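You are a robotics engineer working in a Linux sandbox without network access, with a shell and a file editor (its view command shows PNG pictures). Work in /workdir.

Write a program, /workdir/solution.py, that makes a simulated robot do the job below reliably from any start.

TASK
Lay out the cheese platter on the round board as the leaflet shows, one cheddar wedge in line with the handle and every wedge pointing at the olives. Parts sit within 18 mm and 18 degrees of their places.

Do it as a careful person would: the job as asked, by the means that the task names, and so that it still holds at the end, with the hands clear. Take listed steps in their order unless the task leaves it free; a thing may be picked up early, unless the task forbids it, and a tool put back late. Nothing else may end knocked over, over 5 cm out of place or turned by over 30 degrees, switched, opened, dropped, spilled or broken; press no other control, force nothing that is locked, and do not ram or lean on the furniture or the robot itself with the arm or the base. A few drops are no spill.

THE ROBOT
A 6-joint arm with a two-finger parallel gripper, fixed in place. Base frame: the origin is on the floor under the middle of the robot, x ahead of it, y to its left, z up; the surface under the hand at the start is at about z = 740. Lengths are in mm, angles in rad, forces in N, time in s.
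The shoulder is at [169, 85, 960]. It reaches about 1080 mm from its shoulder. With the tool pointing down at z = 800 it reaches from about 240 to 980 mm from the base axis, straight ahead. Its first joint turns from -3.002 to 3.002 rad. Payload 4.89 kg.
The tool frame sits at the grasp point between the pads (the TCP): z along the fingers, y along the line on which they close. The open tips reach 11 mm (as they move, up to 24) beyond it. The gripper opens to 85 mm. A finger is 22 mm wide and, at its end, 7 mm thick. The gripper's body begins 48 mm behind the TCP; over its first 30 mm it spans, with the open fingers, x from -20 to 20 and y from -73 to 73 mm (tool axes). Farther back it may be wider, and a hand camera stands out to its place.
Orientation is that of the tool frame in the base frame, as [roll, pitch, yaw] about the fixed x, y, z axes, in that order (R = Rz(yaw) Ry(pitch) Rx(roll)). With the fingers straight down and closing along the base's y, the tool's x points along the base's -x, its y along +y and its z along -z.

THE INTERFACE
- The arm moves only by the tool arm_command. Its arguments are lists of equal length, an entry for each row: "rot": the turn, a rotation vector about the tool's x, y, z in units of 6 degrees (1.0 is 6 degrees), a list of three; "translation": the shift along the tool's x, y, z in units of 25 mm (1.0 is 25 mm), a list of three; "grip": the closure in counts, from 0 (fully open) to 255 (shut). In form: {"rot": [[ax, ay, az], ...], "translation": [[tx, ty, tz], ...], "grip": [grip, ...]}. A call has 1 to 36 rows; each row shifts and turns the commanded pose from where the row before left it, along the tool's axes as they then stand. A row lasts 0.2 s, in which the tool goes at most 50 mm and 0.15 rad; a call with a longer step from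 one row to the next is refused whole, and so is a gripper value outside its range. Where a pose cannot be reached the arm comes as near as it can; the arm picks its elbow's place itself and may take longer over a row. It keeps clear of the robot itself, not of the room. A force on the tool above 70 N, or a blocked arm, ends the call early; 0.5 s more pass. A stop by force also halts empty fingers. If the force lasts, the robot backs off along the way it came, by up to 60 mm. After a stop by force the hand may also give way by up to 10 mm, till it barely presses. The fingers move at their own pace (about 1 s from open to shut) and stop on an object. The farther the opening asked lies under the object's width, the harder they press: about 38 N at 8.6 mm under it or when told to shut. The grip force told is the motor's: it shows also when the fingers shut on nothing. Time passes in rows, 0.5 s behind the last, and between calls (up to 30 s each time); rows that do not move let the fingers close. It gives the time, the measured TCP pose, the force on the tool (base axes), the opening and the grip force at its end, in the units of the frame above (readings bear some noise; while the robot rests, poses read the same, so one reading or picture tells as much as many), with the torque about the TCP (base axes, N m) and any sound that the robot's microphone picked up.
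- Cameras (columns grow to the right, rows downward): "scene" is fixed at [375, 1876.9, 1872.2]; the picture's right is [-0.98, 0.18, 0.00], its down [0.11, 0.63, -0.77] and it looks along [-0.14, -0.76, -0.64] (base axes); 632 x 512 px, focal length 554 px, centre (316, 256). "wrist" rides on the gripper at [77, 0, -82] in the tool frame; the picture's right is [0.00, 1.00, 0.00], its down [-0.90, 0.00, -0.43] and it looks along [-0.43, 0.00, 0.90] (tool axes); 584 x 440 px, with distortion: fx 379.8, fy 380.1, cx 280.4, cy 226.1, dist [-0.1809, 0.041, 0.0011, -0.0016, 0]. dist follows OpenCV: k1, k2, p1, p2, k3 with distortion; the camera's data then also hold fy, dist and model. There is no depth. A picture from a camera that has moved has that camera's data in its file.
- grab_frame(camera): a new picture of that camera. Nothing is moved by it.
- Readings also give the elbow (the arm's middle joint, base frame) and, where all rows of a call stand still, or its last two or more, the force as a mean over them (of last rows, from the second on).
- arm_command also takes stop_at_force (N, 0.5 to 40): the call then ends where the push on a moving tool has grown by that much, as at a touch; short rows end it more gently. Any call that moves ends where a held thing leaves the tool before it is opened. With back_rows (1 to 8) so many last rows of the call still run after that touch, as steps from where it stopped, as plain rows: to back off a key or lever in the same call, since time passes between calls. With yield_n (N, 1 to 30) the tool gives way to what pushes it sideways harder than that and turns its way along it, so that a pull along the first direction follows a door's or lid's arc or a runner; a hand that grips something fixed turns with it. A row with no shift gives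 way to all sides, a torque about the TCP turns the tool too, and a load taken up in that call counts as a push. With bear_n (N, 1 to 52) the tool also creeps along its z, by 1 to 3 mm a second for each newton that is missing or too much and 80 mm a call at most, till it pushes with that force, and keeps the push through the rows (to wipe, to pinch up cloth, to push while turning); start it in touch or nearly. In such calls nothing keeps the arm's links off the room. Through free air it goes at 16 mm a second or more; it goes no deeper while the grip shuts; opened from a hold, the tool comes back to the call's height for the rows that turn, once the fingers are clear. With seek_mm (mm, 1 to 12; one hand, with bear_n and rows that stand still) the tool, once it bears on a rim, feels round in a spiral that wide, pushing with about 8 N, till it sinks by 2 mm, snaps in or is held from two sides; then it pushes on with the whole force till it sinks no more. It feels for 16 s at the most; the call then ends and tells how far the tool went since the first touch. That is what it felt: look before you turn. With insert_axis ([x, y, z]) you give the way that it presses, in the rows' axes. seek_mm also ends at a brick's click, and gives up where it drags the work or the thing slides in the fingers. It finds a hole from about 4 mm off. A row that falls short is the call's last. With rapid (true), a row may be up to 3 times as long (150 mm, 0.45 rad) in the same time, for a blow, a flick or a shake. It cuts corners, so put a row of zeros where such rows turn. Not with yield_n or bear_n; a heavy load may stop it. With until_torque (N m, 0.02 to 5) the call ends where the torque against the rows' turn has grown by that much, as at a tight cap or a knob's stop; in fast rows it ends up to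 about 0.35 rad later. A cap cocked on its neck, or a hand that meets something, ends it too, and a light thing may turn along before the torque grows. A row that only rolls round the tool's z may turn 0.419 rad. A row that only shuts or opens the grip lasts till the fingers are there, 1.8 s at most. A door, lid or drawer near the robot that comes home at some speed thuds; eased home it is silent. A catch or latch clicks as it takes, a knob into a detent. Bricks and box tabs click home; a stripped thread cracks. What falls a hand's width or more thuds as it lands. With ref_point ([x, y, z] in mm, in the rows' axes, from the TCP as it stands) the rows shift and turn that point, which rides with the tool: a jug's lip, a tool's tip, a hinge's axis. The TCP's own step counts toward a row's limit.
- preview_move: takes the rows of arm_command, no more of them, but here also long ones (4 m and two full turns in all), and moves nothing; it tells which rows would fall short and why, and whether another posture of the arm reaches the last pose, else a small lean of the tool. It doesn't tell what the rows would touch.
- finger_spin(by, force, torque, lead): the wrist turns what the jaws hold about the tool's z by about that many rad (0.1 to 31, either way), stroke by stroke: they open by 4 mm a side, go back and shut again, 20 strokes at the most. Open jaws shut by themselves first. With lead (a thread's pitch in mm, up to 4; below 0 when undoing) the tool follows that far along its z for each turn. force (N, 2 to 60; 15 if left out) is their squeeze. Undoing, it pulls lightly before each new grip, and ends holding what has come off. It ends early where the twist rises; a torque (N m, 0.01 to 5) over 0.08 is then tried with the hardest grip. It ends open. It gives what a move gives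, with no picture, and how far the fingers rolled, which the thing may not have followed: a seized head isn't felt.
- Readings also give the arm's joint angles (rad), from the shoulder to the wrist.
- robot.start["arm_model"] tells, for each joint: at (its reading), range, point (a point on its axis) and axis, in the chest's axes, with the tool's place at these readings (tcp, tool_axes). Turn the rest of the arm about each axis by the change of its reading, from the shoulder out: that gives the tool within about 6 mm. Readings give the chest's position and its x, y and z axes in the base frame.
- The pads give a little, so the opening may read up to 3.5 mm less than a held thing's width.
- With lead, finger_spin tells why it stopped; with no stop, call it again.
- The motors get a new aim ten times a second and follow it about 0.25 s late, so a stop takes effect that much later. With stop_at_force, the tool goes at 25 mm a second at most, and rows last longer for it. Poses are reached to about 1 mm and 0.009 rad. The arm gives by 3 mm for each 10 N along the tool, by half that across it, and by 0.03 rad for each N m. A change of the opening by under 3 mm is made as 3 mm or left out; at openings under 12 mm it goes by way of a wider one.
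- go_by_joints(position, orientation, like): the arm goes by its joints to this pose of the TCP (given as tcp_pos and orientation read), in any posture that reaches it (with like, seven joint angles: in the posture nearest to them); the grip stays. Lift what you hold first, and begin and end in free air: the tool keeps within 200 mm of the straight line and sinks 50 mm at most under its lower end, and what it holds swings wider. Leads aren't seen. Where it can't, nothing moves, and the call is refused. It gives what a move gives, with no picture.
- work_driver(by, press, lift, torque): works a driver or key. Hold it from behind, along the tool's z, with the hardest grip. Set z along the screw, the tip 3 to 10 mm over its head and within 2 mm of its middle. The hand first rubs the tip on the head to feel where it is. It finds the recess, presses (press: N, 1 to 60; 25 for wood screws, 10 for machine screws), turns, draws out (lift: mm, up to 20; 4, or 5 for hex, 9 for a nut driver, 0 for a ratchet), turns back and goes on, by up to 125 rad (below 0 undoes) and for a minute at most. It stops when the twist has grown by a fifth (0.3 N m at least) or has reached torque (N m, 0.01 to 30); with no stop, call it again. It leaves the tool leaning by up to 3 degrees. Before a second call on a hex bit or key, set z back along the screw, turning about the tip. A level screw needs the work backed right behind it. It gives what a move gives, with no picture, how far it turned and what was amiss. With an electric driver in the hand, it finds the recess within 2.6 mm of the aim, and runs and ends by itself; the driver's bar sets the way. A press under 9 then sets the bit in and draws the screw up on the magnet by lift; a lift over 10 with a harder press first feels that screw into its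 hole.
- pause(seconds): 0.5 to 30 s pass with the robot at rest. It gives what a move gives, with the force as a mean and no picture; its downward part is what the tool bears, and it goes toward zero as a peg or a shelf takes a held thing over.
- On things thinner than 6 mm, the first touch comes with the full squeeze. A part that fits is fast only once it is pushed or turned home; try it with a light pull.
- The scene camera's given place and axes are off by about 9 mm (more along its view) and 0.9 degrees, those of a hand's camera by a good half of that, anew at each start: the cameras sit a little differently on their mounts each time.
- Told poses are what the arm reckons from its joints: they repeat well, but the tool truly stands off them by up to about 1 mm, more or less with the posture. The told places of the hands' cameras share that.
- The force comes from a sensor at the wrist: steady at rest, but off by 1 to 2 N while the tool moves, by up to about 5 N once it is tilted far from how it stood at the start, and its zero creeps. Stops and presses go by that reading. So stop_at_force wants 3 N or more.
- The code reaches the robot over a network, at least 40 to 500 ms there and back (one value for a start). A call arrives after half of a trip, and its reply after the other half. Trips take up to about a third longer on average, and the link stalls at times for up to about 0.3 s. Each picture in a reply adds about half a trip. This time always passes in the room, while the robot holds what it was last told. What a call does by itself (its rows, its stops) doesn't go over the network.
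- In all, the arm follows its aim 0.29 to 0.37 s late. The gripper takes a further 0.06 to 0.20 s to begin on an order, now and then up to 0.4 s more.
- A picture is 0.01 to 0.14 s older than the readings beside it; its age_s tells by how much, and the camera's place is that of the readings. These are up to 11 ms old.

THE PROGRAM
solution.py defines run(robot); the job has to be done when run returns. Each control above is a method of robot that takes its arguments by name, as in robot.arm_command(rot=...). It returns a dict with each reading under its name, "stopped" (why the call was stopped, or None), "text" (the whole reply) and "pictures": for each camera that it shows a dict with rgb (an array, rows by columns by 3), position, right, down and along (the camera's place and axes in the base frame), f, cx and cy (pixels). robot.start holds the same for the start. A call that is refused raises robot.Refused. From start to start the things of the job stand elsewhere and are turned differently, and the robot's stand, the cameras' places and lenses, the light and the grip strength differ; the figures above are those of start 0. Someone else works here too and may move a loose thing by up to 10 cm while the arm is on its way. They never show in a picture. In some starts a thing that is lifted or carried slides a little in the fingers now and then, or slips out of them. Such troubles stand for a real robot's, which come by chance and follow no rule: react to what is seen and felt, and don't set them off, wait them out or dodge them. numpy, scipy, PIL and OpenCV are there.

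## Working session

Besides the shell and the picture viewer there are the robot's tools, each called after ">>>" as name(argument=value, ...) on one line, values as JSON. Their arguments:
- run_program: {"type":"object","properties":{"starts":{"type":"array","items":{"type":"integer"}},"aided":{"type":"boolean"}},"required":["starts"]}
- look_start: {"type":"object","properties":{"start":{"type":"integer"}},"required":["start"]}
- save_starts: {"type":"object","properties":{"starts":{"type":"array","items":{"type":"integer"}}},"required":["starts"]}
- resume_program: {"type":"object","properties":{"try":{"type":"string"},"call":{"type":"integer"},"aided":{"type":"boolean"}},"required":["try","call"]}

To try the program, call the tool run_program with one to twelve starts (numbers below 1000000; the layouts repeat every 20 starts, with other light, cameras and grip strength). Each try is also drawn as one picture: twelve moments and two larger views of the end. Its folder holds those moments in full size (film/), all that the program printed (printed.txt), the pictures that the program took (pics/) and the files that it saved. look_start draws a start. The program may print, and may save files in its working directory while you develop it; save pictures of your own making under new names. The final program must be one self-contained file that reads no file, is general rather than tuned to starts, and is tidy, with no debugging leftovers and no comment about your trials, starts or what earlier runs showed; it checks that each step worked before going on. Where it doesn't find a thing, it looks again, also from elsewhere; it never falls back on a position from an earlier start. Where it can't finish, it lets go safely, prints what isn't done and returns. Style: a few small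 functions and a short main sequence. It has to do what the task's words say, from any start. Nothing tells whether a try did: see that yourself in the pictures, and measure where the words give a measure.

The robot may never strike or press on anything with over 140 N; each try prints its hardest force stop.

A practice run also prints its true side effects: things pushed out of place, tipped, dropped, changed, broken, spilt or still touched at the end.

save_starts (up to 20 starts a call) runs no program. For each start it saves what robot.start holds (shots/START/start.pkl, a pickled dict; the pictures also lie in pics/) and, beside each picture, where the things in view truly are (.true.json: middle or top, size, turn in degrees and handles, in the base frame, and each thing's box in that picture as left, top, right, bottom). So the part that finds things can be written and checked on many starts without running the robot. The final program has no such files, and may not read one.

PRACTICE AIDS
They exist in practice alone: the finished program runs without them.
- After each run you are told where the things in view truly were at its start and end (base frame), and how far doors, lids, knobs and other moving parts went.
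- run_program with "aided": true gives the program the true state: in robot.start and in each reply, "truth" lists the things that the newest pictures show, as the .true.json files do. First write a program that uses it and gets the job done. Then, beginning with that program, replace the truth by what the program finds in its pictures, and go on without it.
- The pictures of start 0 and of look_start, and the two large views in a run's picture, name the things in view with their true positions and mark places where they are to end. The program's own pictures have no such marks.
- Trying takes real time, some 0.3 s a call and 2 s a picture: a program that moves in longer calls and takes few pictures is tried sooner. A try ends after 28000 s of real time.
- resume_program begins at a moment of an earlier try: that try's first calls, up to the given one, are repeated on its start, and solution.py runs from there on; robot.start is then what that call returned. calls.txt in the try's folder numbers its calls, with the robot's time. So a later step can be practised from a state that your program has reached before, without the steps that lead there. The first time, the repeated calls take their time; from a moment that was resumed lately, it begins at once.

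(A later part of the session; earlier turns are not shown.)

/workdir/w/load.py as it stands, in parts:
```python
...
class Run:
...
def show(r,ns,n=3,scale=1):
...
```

```bash
cd /workdir; cut -c1-170 runs/020_start29/log.txt | head -120
```

```text
   5.9 #2 found [ 606.3 -116.4   -0.8]
  35.4 #9 calibrated [ 608.  -112.7  -44.9] [ 4.9  0.6 -8.3 -0.1 -0.3 -0. ] [33.2 25.5]
  41.9 #10 survey [840.9 121.1] oli0 che3 bri3 hon0 alm0 cra0 ros0 bar3 ham0
  51.1 #11 survey [ 375.1 -346.5] oli1 che3 bri3 hon1 alm1 cra1 ros3 bar3 ham3
  59.0 #13 approach olives [ 443.8 -398.     0. ] d [ 0.  -0.8  0. ] fit 0.57 perch 0.0 cost 0.01 w 54.6 lean 0 440
  65.7 #13 pick olives [-0.1 -0.2  0.2] 54.4 10.6
  73.4 #13 carry [ 0.6 -0.5  0.6] 54.0 9.9
  79.7 #14 check oli1 che3 bri3 hon1 alm1 cra1 ros3 bar3 ham3 worst ('olives', 0.6)
  87.8 #16 approach cheddar [868.2   7.  332.2] d [0.  0.8 0. ] fit 0.67 perch 0.0 cost 0.05 w 25.9 lean 0 699
  95.1 #16 pick cheddar [ 0.3 -0.4 -0.2] 25.2 8.2
 102.3 #16 carry [-0.   0.6  0.1] 25.2 8.2
 108.5 #17 check oli1 che3 bri3 hon1 alm1 cra1 ros3 bar3 ham3 worst ('cheddar', 1.5)
 116.5 #19 approach cheddar [911.   66.5 329.3] d [0.8 0.8 0. ] fit 0.69 perch 0.0 cost 0.17 w 25.9 lean 0 746
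 123.2 #19 pick cheddar [-0.2 -0.  -0.6] 25.6 10.7
 131.8 #19 carry [0.2 0.1 0.1] 25.6 11.0
 139.2 #20 check oli1 che3 bri3 hon1 alm1 cra1 ros3 bar3 ham3 worst ('cheddar', 3.1)
 148.0 #22 approach cheddar [953.7 127.  324.8] d [0.8 0.8 0. ] fit 0.7 perch 0.0 cost 0.24 w 25.9 lean 0 795
 154.8 #22 pick cheddar [ 0.3  0.7 -0.6] 25.2 8.0
 156.5 #22 stop stopped in row 3: the held thing left the tool; th [954. 128. 804.] [ 0.  -0.2  0.4] 21.6 0.0
 156.5 #22 CARRY False [420.6 261.   21.3] 21.6 0.0
 163.5 #23 CHECK oli1 che2 bri3 hon1 alm1 cra1 ros3 bar3 ham3 worst ('cheddar', 3.4)
 169.4 #24 survey [840.9 121.1] oli1 che3 bri3 hon1 alm1 cra1 ros3 bar3 ham3
 178.8 #26 approach cheddar [967.6 121.6 326.3] d [-0.8  0.8  0. ] fit 0.7 perch 0.0 cost 0.52 w 25.9 lean 8 780
 185.6 #26 pick cheddar [-0.4  0.3 -0.7] 25.2 7.8
 197.3 #26 stop stopped in row 6: the force on the tool changed by [ 536. -133.  784.] [0.1 0.8 1. ] 25.2 8.0
 197.3 #26 carry [ 0.1 -0.4  0.1] 25.2 8.0
 206.6 #27 check oli1 che3 bri3 hon1 alm1 cra1 ros3 bar3 ham3 worst ('cheddar', 3.2)
 215.3 #29 approach brie [789.   63.  321.8] d [0.  0.8 0. ] fit 0.58 perch 0.0 cost 0.1 w 27.9 lean 0 622
 222.1 #29 pick brie [ 0.3 -0.4 -0.1] 26.4 6.9
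 229.0 #29 carry [-0.4  0.   0. ] 26.4 6.5
 235.4 #30 check oli1 che3 bri3 hon1 alm1 cra1 ros3 bar3 ham3 worst ('cheddar', 3.3)
 244.2 #32 approach brie [831.7 123.7 324.8] d [0. 0. 0.] fit 0.59 perch 0.0 cost 0.15 w 27.9 lean 0 672
 251.0 #32 pick brie [ 0.1 -0.8  0.6] 26.4 7.2
 260.9 #32 carry [ 0.  -0.2  0.7] 26.4 7.1
 268.4 #33 check oli1 che3 bri3 hon1 alm1 cra1 ros3 bar3 ham3 worst ('cheddar', 3.3)
 280.4 #35 approach brie [874.2 184.5 327.8] d [ 0.8 -0.8  0. ] fit 0.62 perch 0.0 cost 0.23 w 27.9 lean 0 727
 287.0 #35 pick brie [-0.1 -0.   0.1] 26.4 7.3
 298.1 #35 carry [0.7 0.7 0.8] 26.4 7.0
 304.7 #36 check oli1 che3 bri3 hon1 alm1 cra1 ros3 bar3 ham3 worst ('brie', 3.1)
 314.5 #38 approach honey [ 445. -302.    0.] d [ 0.  -1.5  0. ] fit 0.61 perch 0.0 cost 0.15 w 46.0 lean 0 375
 321.1 #38 pick honey [-0.3 -0.1 -0. ] 45.2 8.4
 329.5 #38 carry [-0.8 -0.7  0.5] 45.2 8.2
 335.7 #39 check oli1 che3 bri3 hon1 alm1 cra1 ros3 bar3 ham3 worst ('cheddar', 3.3)
 345.2 #41 approach almonds [ 387.8 -350.7    0. ] d [ 0.  -0.8  0. ] fit 0.58 perch 0.0 cost 0.06 w 46.0 lean 0 365
 351.9 #41 pick almonds [-0.6 -0.2 -0.1] 44.8 5.6
 355.5 #41 stop stopped in row 6: the held thing left the tool; th [ 429. -254.  803.] [-0.1  0.2 -0.6] 41.6 0.0
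 355.5 #41 CARRY False [-146.4 -261.    22.6] 41.6 0.0
 362.3 #42 CHECK oli1 che3 bri3 hon1 alm0 cra1 ros3 bar3 ham3 worst ('cheddar', 3.1)
 369.3 #43 survey [840.9 121.1] oli1 che3 bri3 hon1 alm0 cra1 ros3 bar3 ham3
 378.5 #44 survey [ 375.1 -346.5] oli1 che3 bri3 hon1 alm0 cra1 ros3 bar3 ham3
 387.1 #45 survey [840.9 121.1] oli1 che3 bri3 hon1 alm0 cra1 ros3 bar3 ham3
 396.0 #46 survey [ 375.1 -346.5] oli1 che3 bri3 hon1 alm0 cra1 ros3 bar3 ham3
 403.6 #47 survey [ 608.  -112.7] oli1 che3 bri3 hon1 alm0 cra1 ros3 bar3 ham3
 411.8 #48 survey [961.2  71.8] oli1 che3 bri3 hon1 alm0 cra1 ros3 bar3 ham3
 422.1 #49 survey [ 424.8 -466.6] oli1 che3 bri3 hon1 alm0 cra1 ros3 bar3 ham3
 431.8 #50 survey [720.5 241. ] oli1 che3 bri3 hon1 alm0 cra1 ros3 bar3 ham3
 440.8 #51 survey [ 254.6 -226.5] oli1 che3 bri3 hon1 alm0 cra1 ros3 bar3 ham3
 449.1 #52 survey [452.1  42.6] oli1 che3 bri3 hon1 alm0 cra1 ros3 bar3 ham3
 457.3 #53 survey [946.8 227.3] oli1 che3 bri3 hon1 alm0 cra1 ros3 bar3 ham3
 467.7 #54 survey [ 269.2 -452.8] oli1 che3 bri3 hon1 alm0 cra1 ros3 bar3 ham3
 481.0 #55 survey [840.9 121.1] oli1 che3 bri3 hon1 alm0 cra1 ros3 bar3 ham3
 489.7 #56 survey [ 375.1 -346.5] oli1 che3 bri3 hon1 alm0 cra1 ros3 bar3 ham3
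 498.0 #57 survey [840.9 121.1] oli1 che3 bri3 hon1 alm0 cra1 ros3 bar3 ham3
 506.6 #58 survey [ 375.1 -346.5] oli1 che3 bri3 hon1 alm0 cra1 ros3 bar3 ham3
 515.0 #59 survey [840.9 121.1] oli1 che3 bri3 hon1 alm0 cra1 ros3 bar3 ham3
 523.9 #60 survey [ 375.1 -346.5] oli1 che3 bri3 hon1 alm0 cra1 ros3 bar3 ham3
 531.6 #61 survey [ 608.  -112.7] oli1 che3 bri3 hon1 alm0 cra1 ros3 bar3 ham3
 540.1 #62 survey [961.2  71.8] oli1 che3 bri3 hon1 alm0 cra1 ros3 bar3 ham3
 550.4 #63 survey [ 424.8 -466.6] oli1 che3 bri3 hon1 alm0 cra1 ros3 bar3 ham3
 560.2 #64 survey [720.5 241. ] oli1 che3 bri3 hon1 alm0 cra1 ros3 bar3 ham3
 569.4 #65 survey [ 254.6 -226.5] oli1 che3 bri3 hon1 alm0 cra1 ros3 bar3 ham3
 577.2 #66 survey [452.1  42.6] oli1 che3 bri3 hon1 alm0 cra1 ros3 bar3 ham3
 585.4 #67 survey [946.8 227.3] oli1 che3 bri3 hon1 alm0 cra1 ros3 bar3 ham3
 596.0 #68 survey [ 269.2 -452.8] oli1 che3 bri3 hon1 alm0 cra1 ros3 bar3 ham3
 609.2 #69 survey [840.9 121.1] oli1 che3 bri3 hon1 alm0 cra1 ros3 bar3 ham3
 618.4 #70 survey [ 375.1 -346.5] oli1 che3 bri3 hon1 alm0 cra1 ros3 bar3 ham3
 627.5 #71 survey [840.9 121.1] oli1 che3 bri3 hon1 alm0 cra1 ros3 bar3 ham3
 636.3 #72 survey [ 375.1 -346.5] oli1 che3 bri3 hon1 alm0 cra1 ros3 bar3 ham3
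 644.8 #73 survey [840.9 121.1] oli1 che3 bri3 hon1 alm0 cra1 ros3 bar3 ham3
 654.5 #74 survey [ 375.1 -346.5] oli1 che3 bri3 hon1 alm0 cra1 ros3 bar3 ham3
 662.6 #75 survey [ 608.  -112.7] oli1 che3 bri3 hon1 alm0 cra1 ros3 bar3 ham3
 670.3 #76 survey [961.2  71.8] oli1 che3 bri3 hon1 alm0 cra1 ros3 bar3 ham3
 680.6 #77 survey [ 424.8 -466.6] oli1 che3 bri3 hon1 alm0 cra1 ros3 bar3 ham3
 690.1 #78 survey [720.5 241. ] oli1 che3 bri3 hon1 alm0 cra1 ros3 bar3 ham3
 698.9 #79 survey [ 254.6 -226.5] oli1 che3 bri3 hon1 alm0 cra1 ros3 bar3 ham3
 706.5 #80 survey [452.1  42.6] oli1 che3 bri3 hon1 alm0 cra1 ros3 bar3 ham3
 714.6 #81 survey [946.8 227.3] oli1 che3 bri3 hon1 alm0 cra1 ros3 bar3 ham3
 725.3 #82 survey [ 269.2 -452.8] oli1 che3 bri3 hon1 alm0 cra1 ros3 bar3 ham3
 738.7 #83 survey [840.9 121.1] oli1 che3 bri3 hon1 alm0 cra1 ros3 bar3 ham3
 747.8 #84 survey [ 375.1 -346.5] oli1 che3 bri3 hon1 alm0 cra1 ros3 bar3 ham3
 757.5 #86 approach cranberries [ 349.8 -414.7    0. ] d [-0.8 -0.8  0. ] fit 0.59 perch 0.0 cost 0.01 w 46.0 lean 0 391
 764.0 #86 pick cranberries [-0.2  0.3  0.2] 44.8 5.5
 765.9 #86 stop stopped in row 3: the held thing left the tool; th [ 349. -415.  802.] [-1.4  0.1 -0.4] 42.0 0.1
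 765.9 #86 CARRY False [-171.8 -214.8   21.9] 42.0 0.1
 773.4 #87 CHECK oli1 che3 bri3 hon1 alm0 cra0 ros3 bar3 ham3 worst ('cheddar', 3.4)
 781.8 #88 survey [840.9 121.1] oli1 che3 bri3 hon1 alm0 cra0 ros3 bar3 ham3
 792.1 #89 survey [ 375.1 -346.5] oli1 che3 bri3 hon1 alm0 cra0 ros3 bar3 ham3
 801.3 #90 survey [840.9 121.1] oli1 che3 bri3 hon1 alm0 cra0 ros3 bar3 ham3
 810.1 #91 survey [ 375.1 -346.5] oli1 che3 bri3 hon1 alm0 cra0 ros3 bar3 ham3
 817.7 #92 survey [ 608.  -112.7] oli1 che3 bri3 hon1 alm0 cra0 ros3 bar3 ham3
 825.8 #93 survey [961.2  71.8] oli1 che3 bri3 hon1 alm0 cra0 ros3 bar3 ham3
 835.5 #94 survey [ 424.8 -466.6] oli1 che3 bri3 hon1 alm0 cra0 ros3 bar3 ham3
 845.4 #95 survey [720.5 241. ] oli1 che3 bri3 hon1 alm0 cra0 ros3 bar3 ham3
 855.3 #96 survey [ 254.6 -226.5] oli1 che3 bri3 hon1 alm0 cra0 ros3 bar3 ham3
 863.4 #97 survey [452.1  42.6] oli1 che3 bri3 hon1 alm0 cra0 ros3 bar3 ham3
 871.4 #98 survey [946.8 227.3] oli1 che3 bri3 hon1 alm0 cra0 ros3 bar3 ham3
 882.5 #99 survey [ 269.2 -452.8] oli1 che3 bri3 hon1 alm0 cra0 ros3 bar3 ham3
 896.0 #100 survey [840.9 121.1] oli1 che3 bri3 hon1 alm0 cra0 ros3 bar3 ham3
 903.9 #101 survey [ 375.1 -346.5] oli1 che3 bri3 hon1 alm0 cra0 ros3 bar3 ham3
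 912.4 #102 survey [840.9 121.1] oli1 che3 bri3 hon1 alm0 cra0 ros3 bar3 ham3
 922.0 #103 survey [ 375.1 -346.5] oli1 che3 bri3 hon1 alm0 cra0 ros3 bar3 ham3
 931.3 #104 survey [840.9 121.1] oli1 che3 bri3 hon1 alm0 cra0 ros3 bar3 ham3
 939.9 #105 survey [ 375.1 -346.5] oli1 che3 bri3 hon1 alm0 cra0 ros3 bar3 ham3
 947.1 #106 survey [ 608.  -112.7] oli1 che3 bri3 hon1 alm0 cra0 ros3 bar3 ham3
 955.1 #107 survey [961.2  71.8] oli1 che3 bri3 hon1 alm0 cra0 ros3 bar3 ham3
 965.8 #108 survey [ 424.8 -466.6] oli1 che3 bri3 hon1 alm0 cra0 ros3 bar3 ham3
 975.3 #109 survey [720.5 241. ] oli1 che3 bri3 hon1 alm0 cra0 ros3 bar3 ham3
 984.0 #110 survey [ 254.6 -226.5] oli1 che3 bri3 hon1 alm0 cra0 ros3 bar3 ham3
 991.8 #111 survey [452.1  42.6] oli1 che3 bri3 hon1 alm0 cra0 ros3 bar3 ham3
 999.5 #112 survey [946.8 227.3] oli1 che3 bri3 hon1 alm0 cra0 ros3 bar3 ham3
```

```bash
cd /workdir; grep -v ' survey ' runs/020_start29/log.txt | sed -n '45,120p' | cut -c1-170; echo; grep -v ' survey ' runs/020_start24/log.txt | cut -c1-170 | head -120
```

```text
 362.3 #42 CHECK oli1 che3 bri3 hon1 alm0 cra1 ros3 bar3 ham3 worst ('cheddar', 3.1)
 757.5 #86 approach cranberries [ 349.8 -414.7    0. ] d [-0.8 -0.8  0. ] fit 0.59 perch 0.0 cost 0.01 w 46.0 lean 0 391
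 764.0 #86 pick cranberries [-0.2  0.3  0.2] 44.8 5.5
 765.9 #86 stop stopped in row 3: the held thing left the tool; th [ 349. -415.  802.] [-1.4  0.1 -0.4] 42.0 0.1
 765.9 #86 CARRY False [-171.8 -214.8   21.9] 42.0 0.1
 773.4 #87 CHECK oli1 che3 bri3 hon1 alm0 cra0 ros3 bar3 ham3 worst ('cheddar', 3.4)
1166.9 #131 approach rose [ 381.8 -248.     0. ] d [ 0.8 -1.5  0. ] fit 0.73 perch 0.0 cost 0.09 w 34.0 lean 0 290
1173.8 #131 pick rose [ 0.8 -0.2  0.3] 33.6 18.3
1181.2 #131 carry [-0.1  0.4  0.5] 33.2 18.0
1188.7 #132 check oli1 che3 bri3 hon1 alm0 cra0 ros3 bar3 ham3 worst ('cheddar', 3.4)
1197.5 #134 approach rose [ 333.  -304.7    0. ] d [ 0.8 -0.8  0. ] fit 0.74 perch 0.0 cost 0.06 w 34.0 lean 0 292
1204.3 #134 pick rose [ 0.1 -0.2 -0.2] 33.6 17.2
1212.2 #134 carry [-0.2 -0.  -0.2] 33.6 17.3
1218.7 #135 TRUTH moved almond pot [469.0, -329.0, 765.0] [477.0, -332.0, 765.0] 47.0 57
1218.7 #135 check oli1 che3 bri3 hon1 alm0 cra0 ros3 bar3 ham3 worst ('cheddar', 3.1)
1229.2 #137 approach rose [ 285.8 -361.2    0. ] d [ 0.  -0.8  0. ] fit 0.74 perch 0.0 cost 0.04 w 34.0 lean 0 309
1236.1 #137 pick rose [ 0.   0.5 -0.8] 32.8 18.1
1246.5 #137 stop stopped in row 2: the force on the tool changed by [694. -24. 803.] [-0.6  0.1  0.5] 32.8 18.2
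1246.5 #137 carry [-0.9  0.7 20.6] 32.8 18.2
1253.7 #138 TRUTH moved round board [629.0, -134.0, 748.0] [649.0, -97.0, 748.0] -129.0 0
1253.7 #138 TRUTH moved small olive bowl [609.0, -113.0, 773.0] [627.0, -78.0, 773.0] -98.0 0
1253.7 #138 TRUTH moved thick cheddar wedge [531.0, -134.0, 766.0] [551.0, -106.0, 766.0] -159.0 0
1253.7 #138 TRUTH moved thick brie wedge [553.0, -57.0, 767.0] [566.0, -27.0, 767.0] 141.0 0
1253.7 #138 TRUTH moved ham roll [326.0, -202.0, 753.0] [499.0, -274.0, 753.0] -102.0 0
1253.7 #138 TRUTH moved honey pot [728.0, -145.0, 770.0] [748.0, -98.0, 770.0] -49.0 0
1253.7 #138 TRUTH moved salami rose [488.0, -80.0, 768.0] [503.0, -57.0, 768.0] -156.0 0
1253.7 #138 TRUTH moved thick cheddar wedge [628.0, -36.0, 766.0] [635.0, 1.0, 766.0] 85.0 0
1253.7 #138 TRUTH moved thick brie wedge [589.0, -188.0, 767.0] [613.0, -154.0, 767.0] -99.0 0
1253.7 #138 TRUTH moved ham roll [278.0, -259.0, 753.0] [489.0, -348.0, 753.0] -99.0 0
1253.7 #138 TRUTH moved almond pot [477.0, -332.0, 765.0] [699.0, -287.0, 765.0] 75.0 57
1253.7 #138 TRUTH moved salami rose [641.0, -232.0, 768.0] [670.0, -194.0, 768.0] -14.0 0
1253.7 #138 TRUTH moved thick cheddar wedge [664.0, -168.0, 766.0] [686.0, -127.0, 766.0] -39.0 0
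1253.7 #138 TRUTH moved thick brie wedge [683.0, -92.0, 767.0] [698.0, -50.0, 767.0] 21.0 0
1260.2 #140 REFOUND [626.8 -77.8  -0.7]
1267.6 #141 CHECK oli1 che3 bri3 hon1 alm0 cra0 ros2 bar3 ham3 worst ('cheddar', 5.7)
1650.1 #185 approach bar [711.7 119.2 141.5] d [0.  0.8 0. ] fit 0.6 perch 0.0 cost 0.5 w 42.0 lean 0 551
1657.0 #185 pick bar [0.1 0.8 1.2] 41.6 10.5
1662.8 #185 carry [ 1.  -0.1  1.9] 41.6 10.8
1670.4 #186 check oli1 che3 bri3 hon1 alm0 cra0 ros2 bar3 ham3 worst ('cheddar', 5.7)
1679.8 #188 approach bar [754.2 180.  146. ] d [1.5 0.  0. ] fit 0.58 perch 0.0 cost 0.38 w 22.0 lean 0 608
1686.5 #188 pick bar [0.6 0.2 0.2] 22.0 11.1
1695.4 #188 carry [-0.8 -0.4  0.4] 22.0 10.7
1702.2 #189 check oli1 che3 bri3 hon1 alm0 cra0 ros2 bar3 ham3 worst ('cheddar', 5.1)
1712.6 #191 approach bar [797.7 239.7 149. ] d [0. 0. 0.] fit 0.57 perch 0.0 cost 0.45 w 42.0 lean 0 666
1719.2 #191 pick bar [0.1 0.3 0.2] 41.6 11.2
1731.2 #191 stop stopped in row 6: the force on the tool changed by [ 495. -127.  782.] [-0.2 -0.2  1.5] 41.6 10.0
1731.2 #191 carry [ 0.  -0.5  0.7] 41.6 10.0
1737.9 #192 TRUTH moved almond pot [699.0, -287.0, 765.0] [677.0, -295.0, 765.0] 119.0 57
1737.9 #192 check oli1 che3 bri3 hon1 alm0 cra0 ros2 bar3 ham3 worst ('cheddar', 5.8)
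1747.7 #194 approach ham [ 499.2 -270.9  168.3] d [ 0.  -1.5  0. ] fit 0.59 perch 0.0 cost 0.24 w 52.0 lean 0 402
1754.5 #194 pick ham [-0.1 -0.2  1. ] 48.4 1.2
1760.6 #194 stop stopped in row 7: the held thing left the tool; th [ 603. -216.  780.] [-0.2 -0.4  1.4] 48.8 1.6
1760.6 #194 carry [ 0.2 -0.7  0.7] 48.8 1.6
1768.4 #195 check oli1 che3 bri3 hon1 alm0 cra0 ros2 bar3 ham3 worst ('cheddar', 5.7)
1779.3 #197 approach ham [ 489.2 -344.9  172.8] d [-0.8 -1.5 -1.5] fit 0.59 perch 0.0 cost 0.21 w 52.0 lean 0 437
1786.1 #197 pick ham [ 0.5 -0.1  0.5] 48.8 1.3
1795.3 #197 carry [-1.  -0.1  0.8] 48.8 1.1
1802.1 #198 check oli1 che3 bri3 hon1 alm0 cra0 ros2 bar3 ham3 worst ('cheddar', 5.7)
1813.1 #200 approach ham [ 479.2 -418.2  175.8] d [-0.8 -1.5  0. ] fit 0.59 perch 0.0 cost 0.29 w 52.0 lean 0 480
1819.9 #200 pick ham [-0.1 -0.6 -0. ] 48.8 1.7
1830.5 #200 carry [-0.7 -0.5  1.2] 48.8 0.6
1837.2 #201 TRUTH moved almond pot [677.0, -295.0, 765.0] [705.0, -281.0, 758.0] 88.0 0
1837.2 #201 check oli1 che3 bri3 hon1 alm0 cra0 ros2 bar3 ham3 worst ('cheddar', 5.4)

   5.0 #2 found [ 607.5 -182.4   -0.8]
  29.2 #9 calibrated [ 609.7 -183.5  -44.8] [-4.3  4.9 -1.   0.3  0.3 -0.2] [37.  33.6]
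  50.9 #13 TRUTH moved small olive bowl [460.0, -481.0, 761.0] [434.0, -494.0, 761.0] -134.0 0
  50.9 #13 LOST at hover olives [ 462.7 -479.9    0. ]
  55.5 #14 CHECK oli0 che3 bri3 hon1 alm1 cra1 ros3 bar3 ham3 worst None
  79.3 #18 approach olives [ 435.5 -493.7    0. ] d [0. 0. 0.] fit 0.56 perch 0.0 cost 0.03 w 54.6 lean 0 508
  85.1 #18 pick olives [ 0.3 -0.2  0.2] 54.3 6.4
  86.6 #18 stop stopped in row 3: the held thing left the tool; th [ 436. -494.  801.] [0.7 0.5 0.1] 50.8 0.0
  86.6 #18 CARRY False [-173.7 -310.4   21.9] 50.8 0.0
  93.2 #19 check oli0 che3 bri3 hon1 alm1 cra1 ros3 bar3 ham3 worst None
 116.4 #23 approach olives [ 436.1 -493.     0. ] d [0. 0. 0.] fit 0.56 perch 0.0 cost 0.03 w 54.6 lean 0 508
 122.1 #23 pick olives [-0.1 -0.4  0.3] 54.3 6.2
 129.5 #23 stop stopped in row 6: the force on the tool changed by [ 610. -184.  779.] [ 0.5  0.7 -0.6] 54.3 6.6
 129.5 #23 carry [-0.1 -0.5  0.3] 54.3 6.6
 135.0 #24 check oli1 che3 bri3 hon1 alm1 cra1 ros3 bar3 ham3 worst ('olives', 0.8)
 142.4 #26 approach cheddar [850.7 -58.9 327.8] d [0.8 0.  0. ] fit 0.65 perch 0.0 cost 0.04 w 25.9 lean 0 684
 148.2 #26 pick cheddar [ 0.1  0.6 -0.3] 26.5 7.4
 154.4 #26 carry [ 0.3 -0.1 -0. ] 26.5 7.9
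 159.9 #27 check oli1 che3 bri3 hon1 alm1 cra1 ros3 bar3 ham3 worst ('cheddar', 1.4)
 167.4 #29 approach cheddar [898.7  -3.4 323.3] d [0.8 0.8 0. ] fit 0.68 perch 0.0 cost 0.18 w 25.9 lean 0 731
 173.3 #29 pick cheddar [-0.  -0.4 -0.4] 26.5 8.6
 181.6 #29 stop stopped in row 6: the force on the tool changed by [ 630. -109.  783.] [-0.2  1.   0.5] 25.9 8.7
 181.6 #29 carry [ 0.3 -0.2 -0. ] 25.9 8.7
 188.6 #30 check oli1 che3 bri3 hon1 alm1 cra1 ros3 bar3 ham3 worst ('cheddar', 1.5)
 197.2 #32 approach cheddar [947.4  52.6 318.8] d [0.  0.8 0. ] fit 0.65 perch 0.0 cost 0.23 w 25.9 lean 0 781
 203.0 #32 pick cheddar [-0.1 -0.2  0.4] 25.7 7.5
 207.3 #32 stop stopped in row 12: the held thing left the tool; t [ 834. -168.  806.] [1.2 1.2 0. ] 21.6 0.1
 207.3 #32 CARRY False [298.7  35.   22.6] 21.6 0.1
 213.2 #33 check oli1 che3 bri3 hon1 alm1 cra1 ros3 bar3 ham3 worst ('cheddar', 1.4)
 220.6 #35 approach cheddar [ 853.5 -159.7  299.5] d [0. 3. 0.] fit 0.65 perch 0.0 cost 0.23 w 25.9 lean 0 700
 226.2 #35 pick cheddar [0.1 0.7 0.8] 24.3 4.2
 235.3 #35 stop stopped in row 6: the force on the tool changed by [ 536. -204.  788.] [ 0.4  1.  -0.1] 24.0 3.3
 235.3 #35 carry [ 0.5 -0.1  4.8] 24.0 3.3
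 243.4 #36 check oli1 che3 bri3 hon1 alm1 cra1 ros3 bar3 ham3 worst ('cheddar', 2.7)
 251.3 #38 approach brie [777.4   4.6 315.9] d [0.  0.8 0. ] fit 0.57 perch 0.0 cost 0.11 w 27.9 lean 0 607
 257.2 #38 pick brie [ 0.1 -0.   0.8] 27.3 6.8
 260.5 #38 stop stopped in row 7: the held thing left the tool; th [725. -90. 806.] [1.8 1.1 0.5] 23.5 0.0
 260.5 #38 CARRY False [41.1 73.7 23.2] 23.5 0.0
 265.8 #39 CHECK oli1 che3 bri2 hon1 alm1 cra1 ros3 bar3 ham3 worst ('cheddar', 3.0)
 273.3 #41 approach brie [825.9  60.6 318.8] d [0.8 0.8 0. ] fit 0.55 perch 0.0 cost 0.11 w 27.9 lean 0 659
 279.3 #41 pick brie [-0.2  0.3  0.2] 27.5 6.2
 283.7 #41 stop stopped in row 13: the held thing left the tool; t [ 702. -135.  805.] [1.6 1.3 0.2] 24.0 0.0
 283.7 #41 CARRY False [17.2 28.2 21.9] 24.0 0.0
 289.2 #42 CHECK oli1 che3 bri1 hon1 alm1 cra1 ros3 bar3 ham3 worst ('cheddar', 2.1)
 297.8 #44 approach brie [873.9 116.6 321.8] d [0.8 0.8 0. ] fit 0.55 perch 0.0 cost 0.11 w 27.9 lean 0 714
 303.4 #44 pick brie [-0.3  0.1 -0.3] 27.3 5.7
 309.8 #44 stop stopped in row 3: the force on the tool changed by [ 685. -164.  803.] [ 0.8 -0.2  0.1] 26.7 4.9
 309.8 #44 carry [ 0.6 -0.5 20.2] 26.7 4.9
 315.5 #45 TRUTH moved thick brie wedge [732.0, -118.0, 767.0] [695.0, -183.0, 767.0] 16.0 0
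 322.2 #46 CHECK oli1 che3 bri2 hon1 alm1 cra1 ros3 bar4 ham3 worst ('bar', 113.1)
 322.2 #46 BLOCKED brie [ 696.6 -181.5    0.3] by bar 2.3 -> ('bar', array([ 709.1, -282.5,    0.8]))
 328.6 #47 LOST at hover bar [ 684.5 -154.7    0.3]
 331.9 #48 CHECK oli1 che3 bri2 hon1 alm1 cra1 ros3 bar3 ham3 worst ('brie', 22.5)
 339.4 #50 approach brie [ 696.6 -182.2   16.4] d [0. 0. 0.] fit 0.56 perch 0.0 cost 0.12 w 27.9 lean 0 552
 342.1 #50 stop stopped in row 5: the force on the tool changed by [ 696. -182.  811.] [0.2 0.9 2.6] 40.8 0.0
 342.1 #50 PICK failed brie [-0.4  0.3 28.4] 40.8 0.0
 347.2 #51 CHECK oli1 che3 bri2 hon1 alm1 cra1 ros3 bar3 ham3 worst ('brie', 22.0)
 354.8 #53 approach brie [ 696.6 -181.5   16.4] d [ 0.  -0.8  0. ] fit 0.55 perch 0.0 cost 0.38 w 29.3 lean 0 551
 357.5 #53 stop stopped in row 4: the force on the tool changed by [ 697. -178.  813.] [0.7 0.3 1.9] 41.3 0.0
 357.5 #53 PICK failed brie [ 0.1 -0.1 30.2] 41.3 0.0
 362.4 #54 CHECK oli1 che3 bri2 hon1 alm1 cra1 ros3 bar4 ham3 worst ('bar', 114.2)
 362.4 #54 BLOCKED brie [ 696.6 -182.2    0.3] by bar 3.9 -> ('bar', array([ 708.7, -282.1,    0.8]))
 369.5 #55 LOST at hover bar [ 671.9 -159.1    0.3]
 372.6 #56 CHECK oli1 che3 bri2 hon1 alm1 cra1 ros3 bar4 ham3 worst ('bar', 114.0)
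 372.6 #56 BLOCKED brie [ 696.6 -182.2    0.3] by bar 3.9 -> ('bar', array([ 709. , -282.4,    0.8]))
 379.6 #57 LOST at hover bar [ 672.2 -159.2    0.3]
 382.7 #58 CHECK oli1 che3 bri2 hon1 alm1 cra1 ros3 bar4 ham3 worst ('bar', 114.3)
 382.7 #58 BLOCKED brie [ 696.6 -182.2    0.3] by bar 3.8 -> ('bar', array([ 709. , -282.3,    0.8]))
 390.0 #59 LOST at hover bar [ 672.6 -159.3    0.3]
 393.1 #60 CHECK oli1 che3 bri2 hon1 alm1 cra1 ros3 bar4 ham3 worst ('bar', 114.0)
 393.1 #60 BLOCKED brie [ 696.6 -182.2    0.3] by bar 3.8 -> ('bar', array([ 709.1, -282.3,    0.8]))
 400.1 #61 LOST at hover bar [ 672.5 -159.1    0.3]
 403.3 #62 CHECK oli1 che3 bri2 hon1 alm1 cra1 ros3 bar4 ham3 worst ('bar', 114.2)
 403.3 #62 BLOCKED brie [ 696.6 -182.2    0.3] by bar 4.0 -> ('bar', array([ 708.6, -282.3,    0.8]))
 410.5 #63 LOST at hover bar [ 672.1 -159.3    0.3]
 413.8 #64 CHECK oli1 che3 bri2 hon1 alm1 cra1 ros3 bar3 ham3 worst ('brie', 22.5)
 422.1 #66 approach brie [ 696.6 -182.2   16.4] d [0. 0. 0.] fit 0.55 perch 0.0 cost 0.46 w 29.2 lean 0 555
 425.0 #66 stop stopped in row 5: the force on the tool changed by [ 699. -187.  809.] [0.5 1.3 0.3] 41.3 0.2
 425.0 #66 PICK failed brie [ 0.1 -1.1 25.8] 41.3 0.2
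 430.3 #67 CHECK oli1 che3 bri2 hon1 alm1 cra1 ros3 bar3 ham3 worst ('brie', 22.7)
 438.6 #69 approach brie [ 696.6 -182.2   16.4] d [0.8 0.  0. ] fit 0.57 perch 0.0 cost 0.82 w 27.9 lean 0 553
 441.3 #69 stop stopped in row 4: the force on the tool changed by [ 697. -183.  812.] [0.8 0.8 0. ] 40.0 0.1
 441.3 #69 PICK failed brie [-0.4 -0.5 29.1] 40.0 0.1
 446.4 #70 CHECK oli1 che3 bri2 hon1 alm1 cra1 ros3 bar3 ham3 worst ('brie', 22.4)
 453.9 #72 approach brie [ 697.4 -181.5   14.9] d [0. 0. 0.] fit 0.57 perch 0.0 cost 1.07 w 29.3 lean 0 552
 456.6 #72 stop stopped in row 4: the force on the tool changed by [ 697. -177.  813.] [0.9 0.7 1.4] 41.3 0.5
 456.6 #72 PICK failed brie [-0.6  0.3 30.1] 41.3 0.5
 461.6 #73 CHECK oli1 che3 bri2 hon1 alm1 cra1 ros3 bar3 ham3 worst ('brie', 22.7)
 469.6 #75 approach brie [ 696.6 -182.2   16.4] d [0. 0. 0.] fit 0.55 perch 0.0 cost 1.16 w 29.2 lean 0 555
 472.7 #75 stop stopped in row 6: the force on the tool changed by [ 699. -186.  808.] [0.4 0.9 1.1] 41.3 0.1
 472.7 #75 PICK failed brie [ 0.3 -0.4 25.5] 41.3 0.1
 478.2 #76 CHECK oli1 che3 bri2 hon1 alm1 cra1 ros3 bar3 ham3 worst ('brie', 22.8)
 486.4 #78 approach brie [ 697.4 -182.2   16.4] d [0. 0. 0.] fit 0.55 perch 0.0 cost 1.52 w 27.9 lean 0 553
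 489.1 #78 stop stopped in row 4: the force on the tool changed by [ 697. -182.  812.] [0.7 1.3 0. ] 40.5 0.0
 489.1 #78 PICK failed brie [-0.1  0.  29.2] 40.5 0.0
 494.3 #79 CHECK oli1 che3 bri2 hon1 alm1 cra1 ros3 bar3 ham3 worst ('brie', 22.9)
 501.9 #81 approach brie [ 696.6 -182.2   16.4] d [0.8 0.  0. ] fit 0.55 perch 0.0 cost 1.78 w 29.3 lean 0 552
 504.5 #81 stop stopped in row 4: the force on the tool changed by [ 697. -178.  813.] [0.7 2.1 0.3] 42.1 0.1
 504.5 #81 PICK failed brie [-0.6  0.1 30. ] 42.1 0.1
 509.5 #82 CHECK oli1 che3 bri2 hon1 alm1 cra1 ros3 bar3 ham3 worst ('brie', 22.9)
 517.7 #84 approach brie [ 696.6 -182.2   16.4] d [0.8 0.  0. ] fit 0.53 perch 0.0 cost 1.86 w 29.2 lean 0 556
 520.7 #84 stop stopped in row 6: the force on the tool changed by [ 700. -186.  808.] [0.8 1.  1.2] 41.3 0.7
 520.7 #84 PICK failed brie [ 0.2 -0.2 25.5] 41.3 0.7
 526.0 #85 CHECK oli1 che3 bri2 hon1 alm1 cra1 ros3 bar4 ham3 worst ('bar', 114.5)
 526.0 #85 BLOCKED brie [ 696.6 -181.5    0.3] by bar 5.2 -> ('bar', array([ 708.9, -281.9,    0.8]))
 526.0 #85 BLOCKED honey [ 468.7 -383.9    0. ] by brie 10.3 -> ('bar', array([ 708.9, -281.9,    0.8]))
 533.5 #86 LOST at hover bar [ 673.3 -158.9    0.3]
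 536.8 #87 CHECK oli1 che3 bri2 hon1 alm1 cra1 ros3 bar3 ham3 worst ('brie', 22.5)
 536.8 #87 BLOCKED honey [ 468.7 -383.9    0. ] by brie 10.2 -> ('brie', array([ 684.4, -163.1,    0.3]))
 545.2 #89 approach brie [ 697.4 -181.5   14.9] d [-0.8 -0.8  1.5] fit 0.56 perch 0.0 cost 2.22 w 27.9 lean 0 552
 547.9 #89 stop stopped in row 5: the force on the tool changed by [ 696. -182.  811.] [0.7 1.2 1.6] 39.7 0.4
 547.9 #89 PICK failed brie [-0.6 -0.3 28. ] 39.7 0.4
 553.0 #90 CHECK oli1 che3 bri2 hon1 alm1 cra1 ros3 bar4 ham3 worst ('bar', 114.7)
 553.0 #90 BLOCKED brie [ 696.6 -181.5    0.3] by bar 5.3 -> ('bar', array([ 709. , -281.9,    0.8]))
 553.0 #90 BLOCKED honey [ 468.7 -383.9    0. ] by brie 10.2 -> ('bar', array([ 709. , -281.9,    0.8]))
 560.6 #91 LOST at hover bar [ 673.8 -159.1    0.3]
 563.7 #92 CHECK oli1 che3 bri2 hon1 alm1 cra1 ros3 bar4 ham3 worst ('bar', 114.3)
 563.7 #92 BLOCKED brie [ 696.6 -182.2    0.3] by bar 5.3 -> ('bar', array([ 709.1, -282.1,    0.8]))
 563.7 #92 BLOCKED honey [ 468.7 -383.9    0. ] by brie 10.3 -> ('bar', array([ 709.1, -282.1,    0.8]))
 570.9 #93 LOST at hover bar [ 673.8 -158.9    0.3]
```

```bash
cd /workdir; export OMP_NUM_THREADS=1 OPENBLAS_NUM_THREADS=1; cat > w/t20.py <<'E'
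from load import *
r=Run('runs/020_start29')
show(r,[41,42,44,86,87,89],3)
for n in (42,44,87,89):
    print(n,[(t['name'],t['centre'],t['tilt']) for t in r.log[n-1]['truth'] if t['tilt']>5 or 'almond' in t['name'] or 'cran' in t['name'] or 'board' in t['name']])
E
python w/t20.py
```

```text
42 [('round board', [629.0, -134.0, 748.0], 0), ('cranberry cheese bar', [798.0, 238.0, 753.0], 0), ('cranberry cheese bar', [755.0, 178.0, 753.0], 0), ('almond pot', [469.0, -329.0, 765.0], 57)]
44 [('round board', [629.0, -134.0, 748.0], 0), ('cranberry cheese bar', [798.0, 238.0, 753.0], 0), ('cranberry cheese bar', [755.0, 178.0, 753.0], 0), ('almond pot', [469.0, -329.0, 765.0], 57)]
87 [('round board', [629.0, -134.0, 748.0], 0), ('cranberry cheese bar', [798.0, 238.0, 753.0], 0), ('cranberry cheese bar', [755.0, 178.0, 753.0], 0), ('almond pot', [469.0, -329.0, 765.0], 57)]
89 [('round board', [629.0, -134.0, 748.0], 0), ('cranberry cheese bar', [798.0, 238.0, 753.0], 0), ('cranberry cheese bar', [755.0, 178.0, 753.0], 0), ('almond pot', [469.0, -329.0, 765.0], 57)]
```

View /workdir/w/a.png

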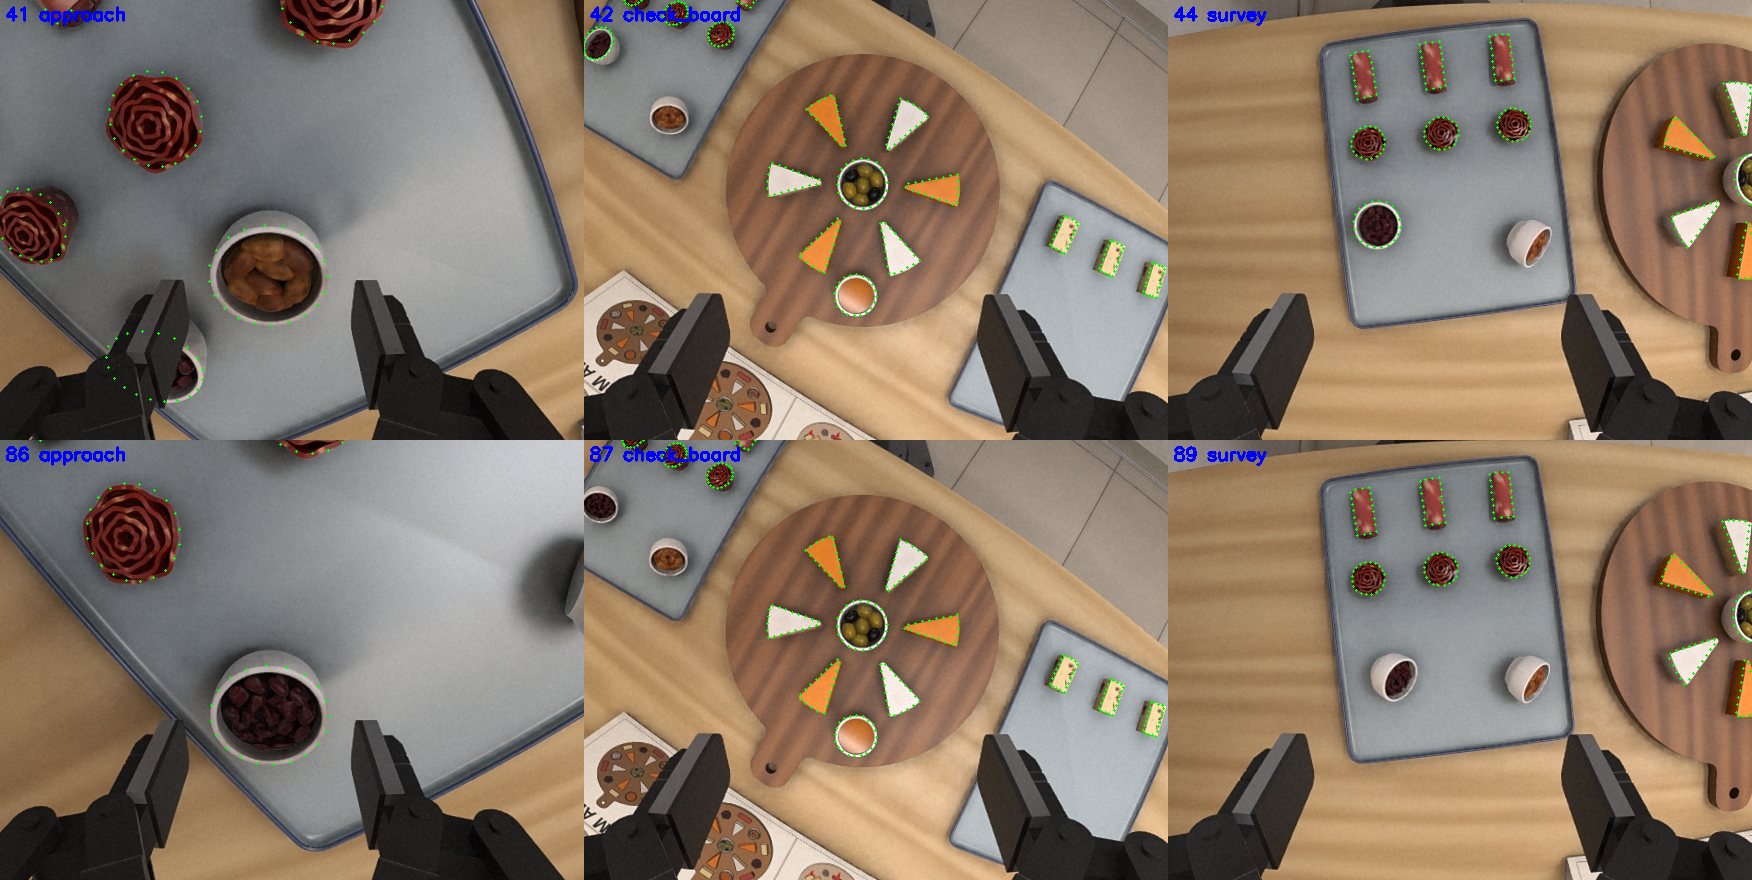

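```bash
cd /workdir; grep -n "self.arm.grip(" w/main_v1.py; for d in runs/01[5-9]* runs/020*; do [ -f $d/log.txt ] && echo "$d picks $(grep -c ' pick ' $d/log.txt) : $(grep -B3 'CARRY' $d/log.txt | grep -E ' pick |CARRY' | awk '{ if ($3=="pick") printf "%s(%s,%s)", $4,$(NF-1),$NF; else printf "->%s; ", $NF}')"; done; python - <<'E'
import glob,re,collections,numpy as np
for d in sorted(glob.glob('/workdir/runs/0[12]*/log.txt')):
    F=collections.defaultdict(list)
    for l in open(d):
        w=l.split()
        if w[2]=='pick': F[w[3]].append(float(w[-1]))
    if F: print(d.split('/')[-2],' '.join(f'{k[:3]} {np.median(v):4.1f}' for k,v in F.items()))
E
```

```text
641:        self.arm.grip(move.width - 3.8)
651:        self.arm.grip(opening)
runs/015_start23 picks 19 : 
runs/015_start28 picks 19 : 
runs/016_start20 picks 19 : 
runs/016_start21 picks 19 : 
runs/016_start22 picks 19 : 
runs/016_start24 picks 20 : brie(27.5,7.1)->0.0; 
runs/017_start25 picks 19 : 
runs/017_start26 picks 19 : 
runs/017_start27 picks 19 : 
runs/017_start29 picks 19 : 
runs/017_start30 picks 19 : 
runs/017_start31 picks 19 : brie(26.9,7.6)->0.1; 
runs/017_start32 picks 19 : 
runs/017_start34 picks 26 : bar(22.0,10.9)->13.6; 
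runs/017_start35 picks 19 : 
runs/017_start36 picks 19 : 
runs/019_start24 picks 20 : bar(21.9,7.0)->0.1; 
runs/019_start29 picks 19 : cheddar(25.2,7.3)->0.1; cranberries(44.8,5.8)->0.1; 
runs/019_start31 picks 19 : 
runs/019_start34 picks 19 : 
runs/020_start23 picks 21 : cheddar(25.6,12.7)->0.0; 
runs/020_start24 picks 20 : olives(54.3,6.4)->0.0; cheddar(25.7,7.5)->0.1; brie(27.3,6.8)->0.0; brie(27.5,6.2)->0.0; 
runs/020_start29 picks 20 : cheddar(25.2,8.0)->0.0; almonds(44.8,5.6)->0.0; cranberries(44.8,5.5)->0.1; 
runs/020_start33 picks 19 : 
runs/020_start37 picks 19 : 
runs/020_start38 picks 19 : 
runs/020_start39 picks 19 : 
runs/020_start49 picks 19 : 
014_start23 che 13.3 hon 12.3 alm  8.3 cra 11.2 ros 17.7 bar 13.9
015_start23 oli 13.4 che 11.0 bri  8.3 hon  8.6 alm  5.6 cra  8.4 ros 17.2 bar 12.7 ham  1.8
015_start28 oli 13.8 che 18.8 bri 11.2 hon 11.9 alm  8.1 cra  7.4 ros 18.1 bar 15.1 ham  1.6
016_start20 oli  8.2 che  8.3 bri  6.8 hon  6.2 alm  6.5 cra  6.9 ros 18.5 bar  9.0 ham  1.9
016_start21 oli 11.5 che 14.9 bri 10.9 hon 10.5 alm 11.6 cra  7.7 ros 18.3 bar 15.2 ham  1.3
016_start22 oli  8.2 che  7.6 bri  7.6 hon  5.9 alm  5.9 cra  6.6 ros  4.9 bar  8.5 ham  1.4
016_start24 oli  6.5 che  8.6 bri  6.0 hon  5.8 alm  3.4 cra  4.8 ros 17.9 bar  6.5 ham  1.2
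017_start25 oli  6.7 che  7.5 bri  5.5 hon  9.0 alm  7.6 cra  7.1 ros 18.3 bar 10.1 ham  1.5
017_start26 oli  8.4 che  8.4 bri  7.3 hon  5.1 alm  4.7 cra  5.5 ros 17.3 bar  8.4 ham  1.1
017_start27 oli 13.6 che 13.9 bri  9.5 hon 10.7 alm  6.7 cra  7.9 ros 17.6 bar 13.4 ham  1.0
017_start29 oli 10.6 che  7.8 bri  7.5 hon  6.0 alm  5.5 cra  5.8 ros 18.1 bar 11.0 ham  1.4
017_start30 oli 13.5 che 10.4 bri  6.6 hon  6.3 alm  7.9 cra  8.4 ros 17.8 bar 11.5 ham  1.6
017_start31 oli  8.2 che  8.8 bri  7.2 hon  6.4 alm  6.0 cra  5.3 ros  4.4 bar  9.1 ham  1.6
017_start32 oli 11.2 che  8.1 bri  8.7 hon 11.1 alm 10.5 cra  7.9 ros 17.1 bar 16.3 ham  1.0
017_start34 oli  9.5 che 16.3 bri 12.2 hon  8.2 alm  9.3 cra 10.2 ros 18.7 bar 11.5 ham  1.3
017_start35 oli  6.9 che  9.4 bri  7.9 hon  6.7 alm  5.1 cra  5.7 ros 17.9 bar  7.1 ham  1.5
017_start36 oli 10.5 che 13.6 bri 10.2 hon  5.9 alm  6.5 cra  9.2 ros 18.3 bar  9.2 ham  1.9
019_start24 oli  6.8 che  8.8 bri  6.0 hon  5.1 alm  3.8 cra  4.2 ros 17.5 bar  7.1 ham  1.4
019_start29 oli 10.9 che  8.9 bri  7.1 hon  7.9 alm  5.8 cra  5.8 ros 17.7 bar 10.9 ham  1.3
019_start31 oli  9.4 che  9.5 bri  8.6 hon  7.3 alm  5.5 cra  5.6 ros  4.3 bar  9.4 ham  1.1
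019_start34 oli  7.2 che 16.9 bri 11.7 hon  7.5 alm 10.3 cra  9.4 ros 20.6 bar 12.4 ham  1.6
020_start23 oli 13.5 che 13.1 bri  8.2 hon  8.9 alm  5.9 cra  8.8 ros 17.6 bar 13.5 ham  1.2
020_start24 oli  6.3 che  7.5 bri  6.2 alm  6.2 cra  3.1 ros 17.7 bar  7.5 ham  1.3
020_start29 oli 10.6 che  8.1 bri  7.2 hon  8.4 alm  5.6 cra  5.5 ros 18.1 bar 11.1 ham  1.3
020_start33 oli 11.0 che 11.7 bri  8.6 hon  9.0 alm  7.0 cra  8.3 ros 17.4 bar 11.1 ham  1.2
020_start37 oli  8.5 che 13.5 bri  9.0 hon  6.6 alm  5.9 cra  5.1 ros 17.9 bar 10.6 ham  1.4
020_start38 oli  5.4 che  6.9 bri  4.7 hon  5.5 alm  7.7 cra  5.6 ros 17.7 bar  8.7 ham  1.3
020_start39 oli  8.7 che 10.8 bri  7.6 hon  5.1 alm  6.7 cra  6.1 ros 17.2 bar  8.8 ham  1.7
020_start49 oli 15.6 che 16.3 bri 10.9 hon 11.4 alm  7.6 cra  9.1 ros 17.2 bar 16.8 ham  2.0
```

```bash
cd /workdir; export OMP_NUM_THREADS=1 OPENBLAS_NUM_THREADS=1; cat > w/t20.py <<'E'
from load import *
r=Run('runs/020_start24')
show(r,[33,39,42,46,47,50],3)
for n in (33,39,42,46,50):
    print(n,[(t['name'][6:11],t['centre'],t['yaw'],t['tilt']) for t in r.log[n-1]['truth'] if 'wedge' in t['name']])
E
python w/t20.py
```

```text
33 [('chedd', [854.0, -161.0, 750.0], -61.0, 0), ('brie ', [874.0, 116.0, 755.0], -38.0, 0), ('chedd', [630.0, -110.0, 766.0], 75.0, 0), ('brie ', [826.0, 60.0, 755.0], -41.0, 0), ('chedd', [664.0, -239.0, 766.0], -45.0, 0), ('brie ', [777.0, 4.0, 755.0], -44.0, 0)]
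39 [('chedd', [532.0, -206.0, 766.0], -166.0, 0), ('brie ', [874.0, 116.0, 755.0], -38.0, 0), ('chedd', [630.0, -110.0, 766.0], 75.0, 0), ('brie ', [826.0, 60.0, 755.0], -41.0, 0), ('chedd', [664.0, -239.0, 766.0], -45.0, 0), ('brie ', [745.0, -67.0, 751.0], -20.0, 0)]
42 [('chedd', [532.0, -206.0, 766.0], -166.0, 0), ('brie ', [874.0, 116.0, 755.0], -38.0, 0), ('chedd', [630.0, -110.0, 766.0], 75.0, 0), ('brie ', [732.0, -118.0, 767.0], 6.0, 0), ('chedd', [664.0, -239.0, 766.0], -45.0, 0), ('brie ', [745.0, -67.0, 751.0], -20.0, 0)]
46 [('chedd', [532.0, -206.0, 766.0], -166.0, 0), ('brie ', [679.0, -158.0, 766.0], 16.0, 90), ('chedd', [630.0, -110.0, 766.0], 75.0, 0), ('brie ', [695.0, -183.0, 767.0], 16.0, 0), ('chedd', [664.0, -239.0, 766.0], -45.0, 0), ('brie ', [745.0, -67.0, 751.0], -20.0, 0)]
50 [('chedd', [532.0, -206.0, 766.0], -166.0, 0), ('brie ', [679.0, -158.0, 766.0], 16.0, 90), ('chedd', [630.0, -110.0, 766.0], 75.0, 0), ('brie ', [695.0, -183.0, 767.0], 16.0, 0), ('chedd', [664.0, -239.0, 766.0], -45.0, 0), ('brie ', [745.0, -67.0, 751.0], -20.0, 0)]
```

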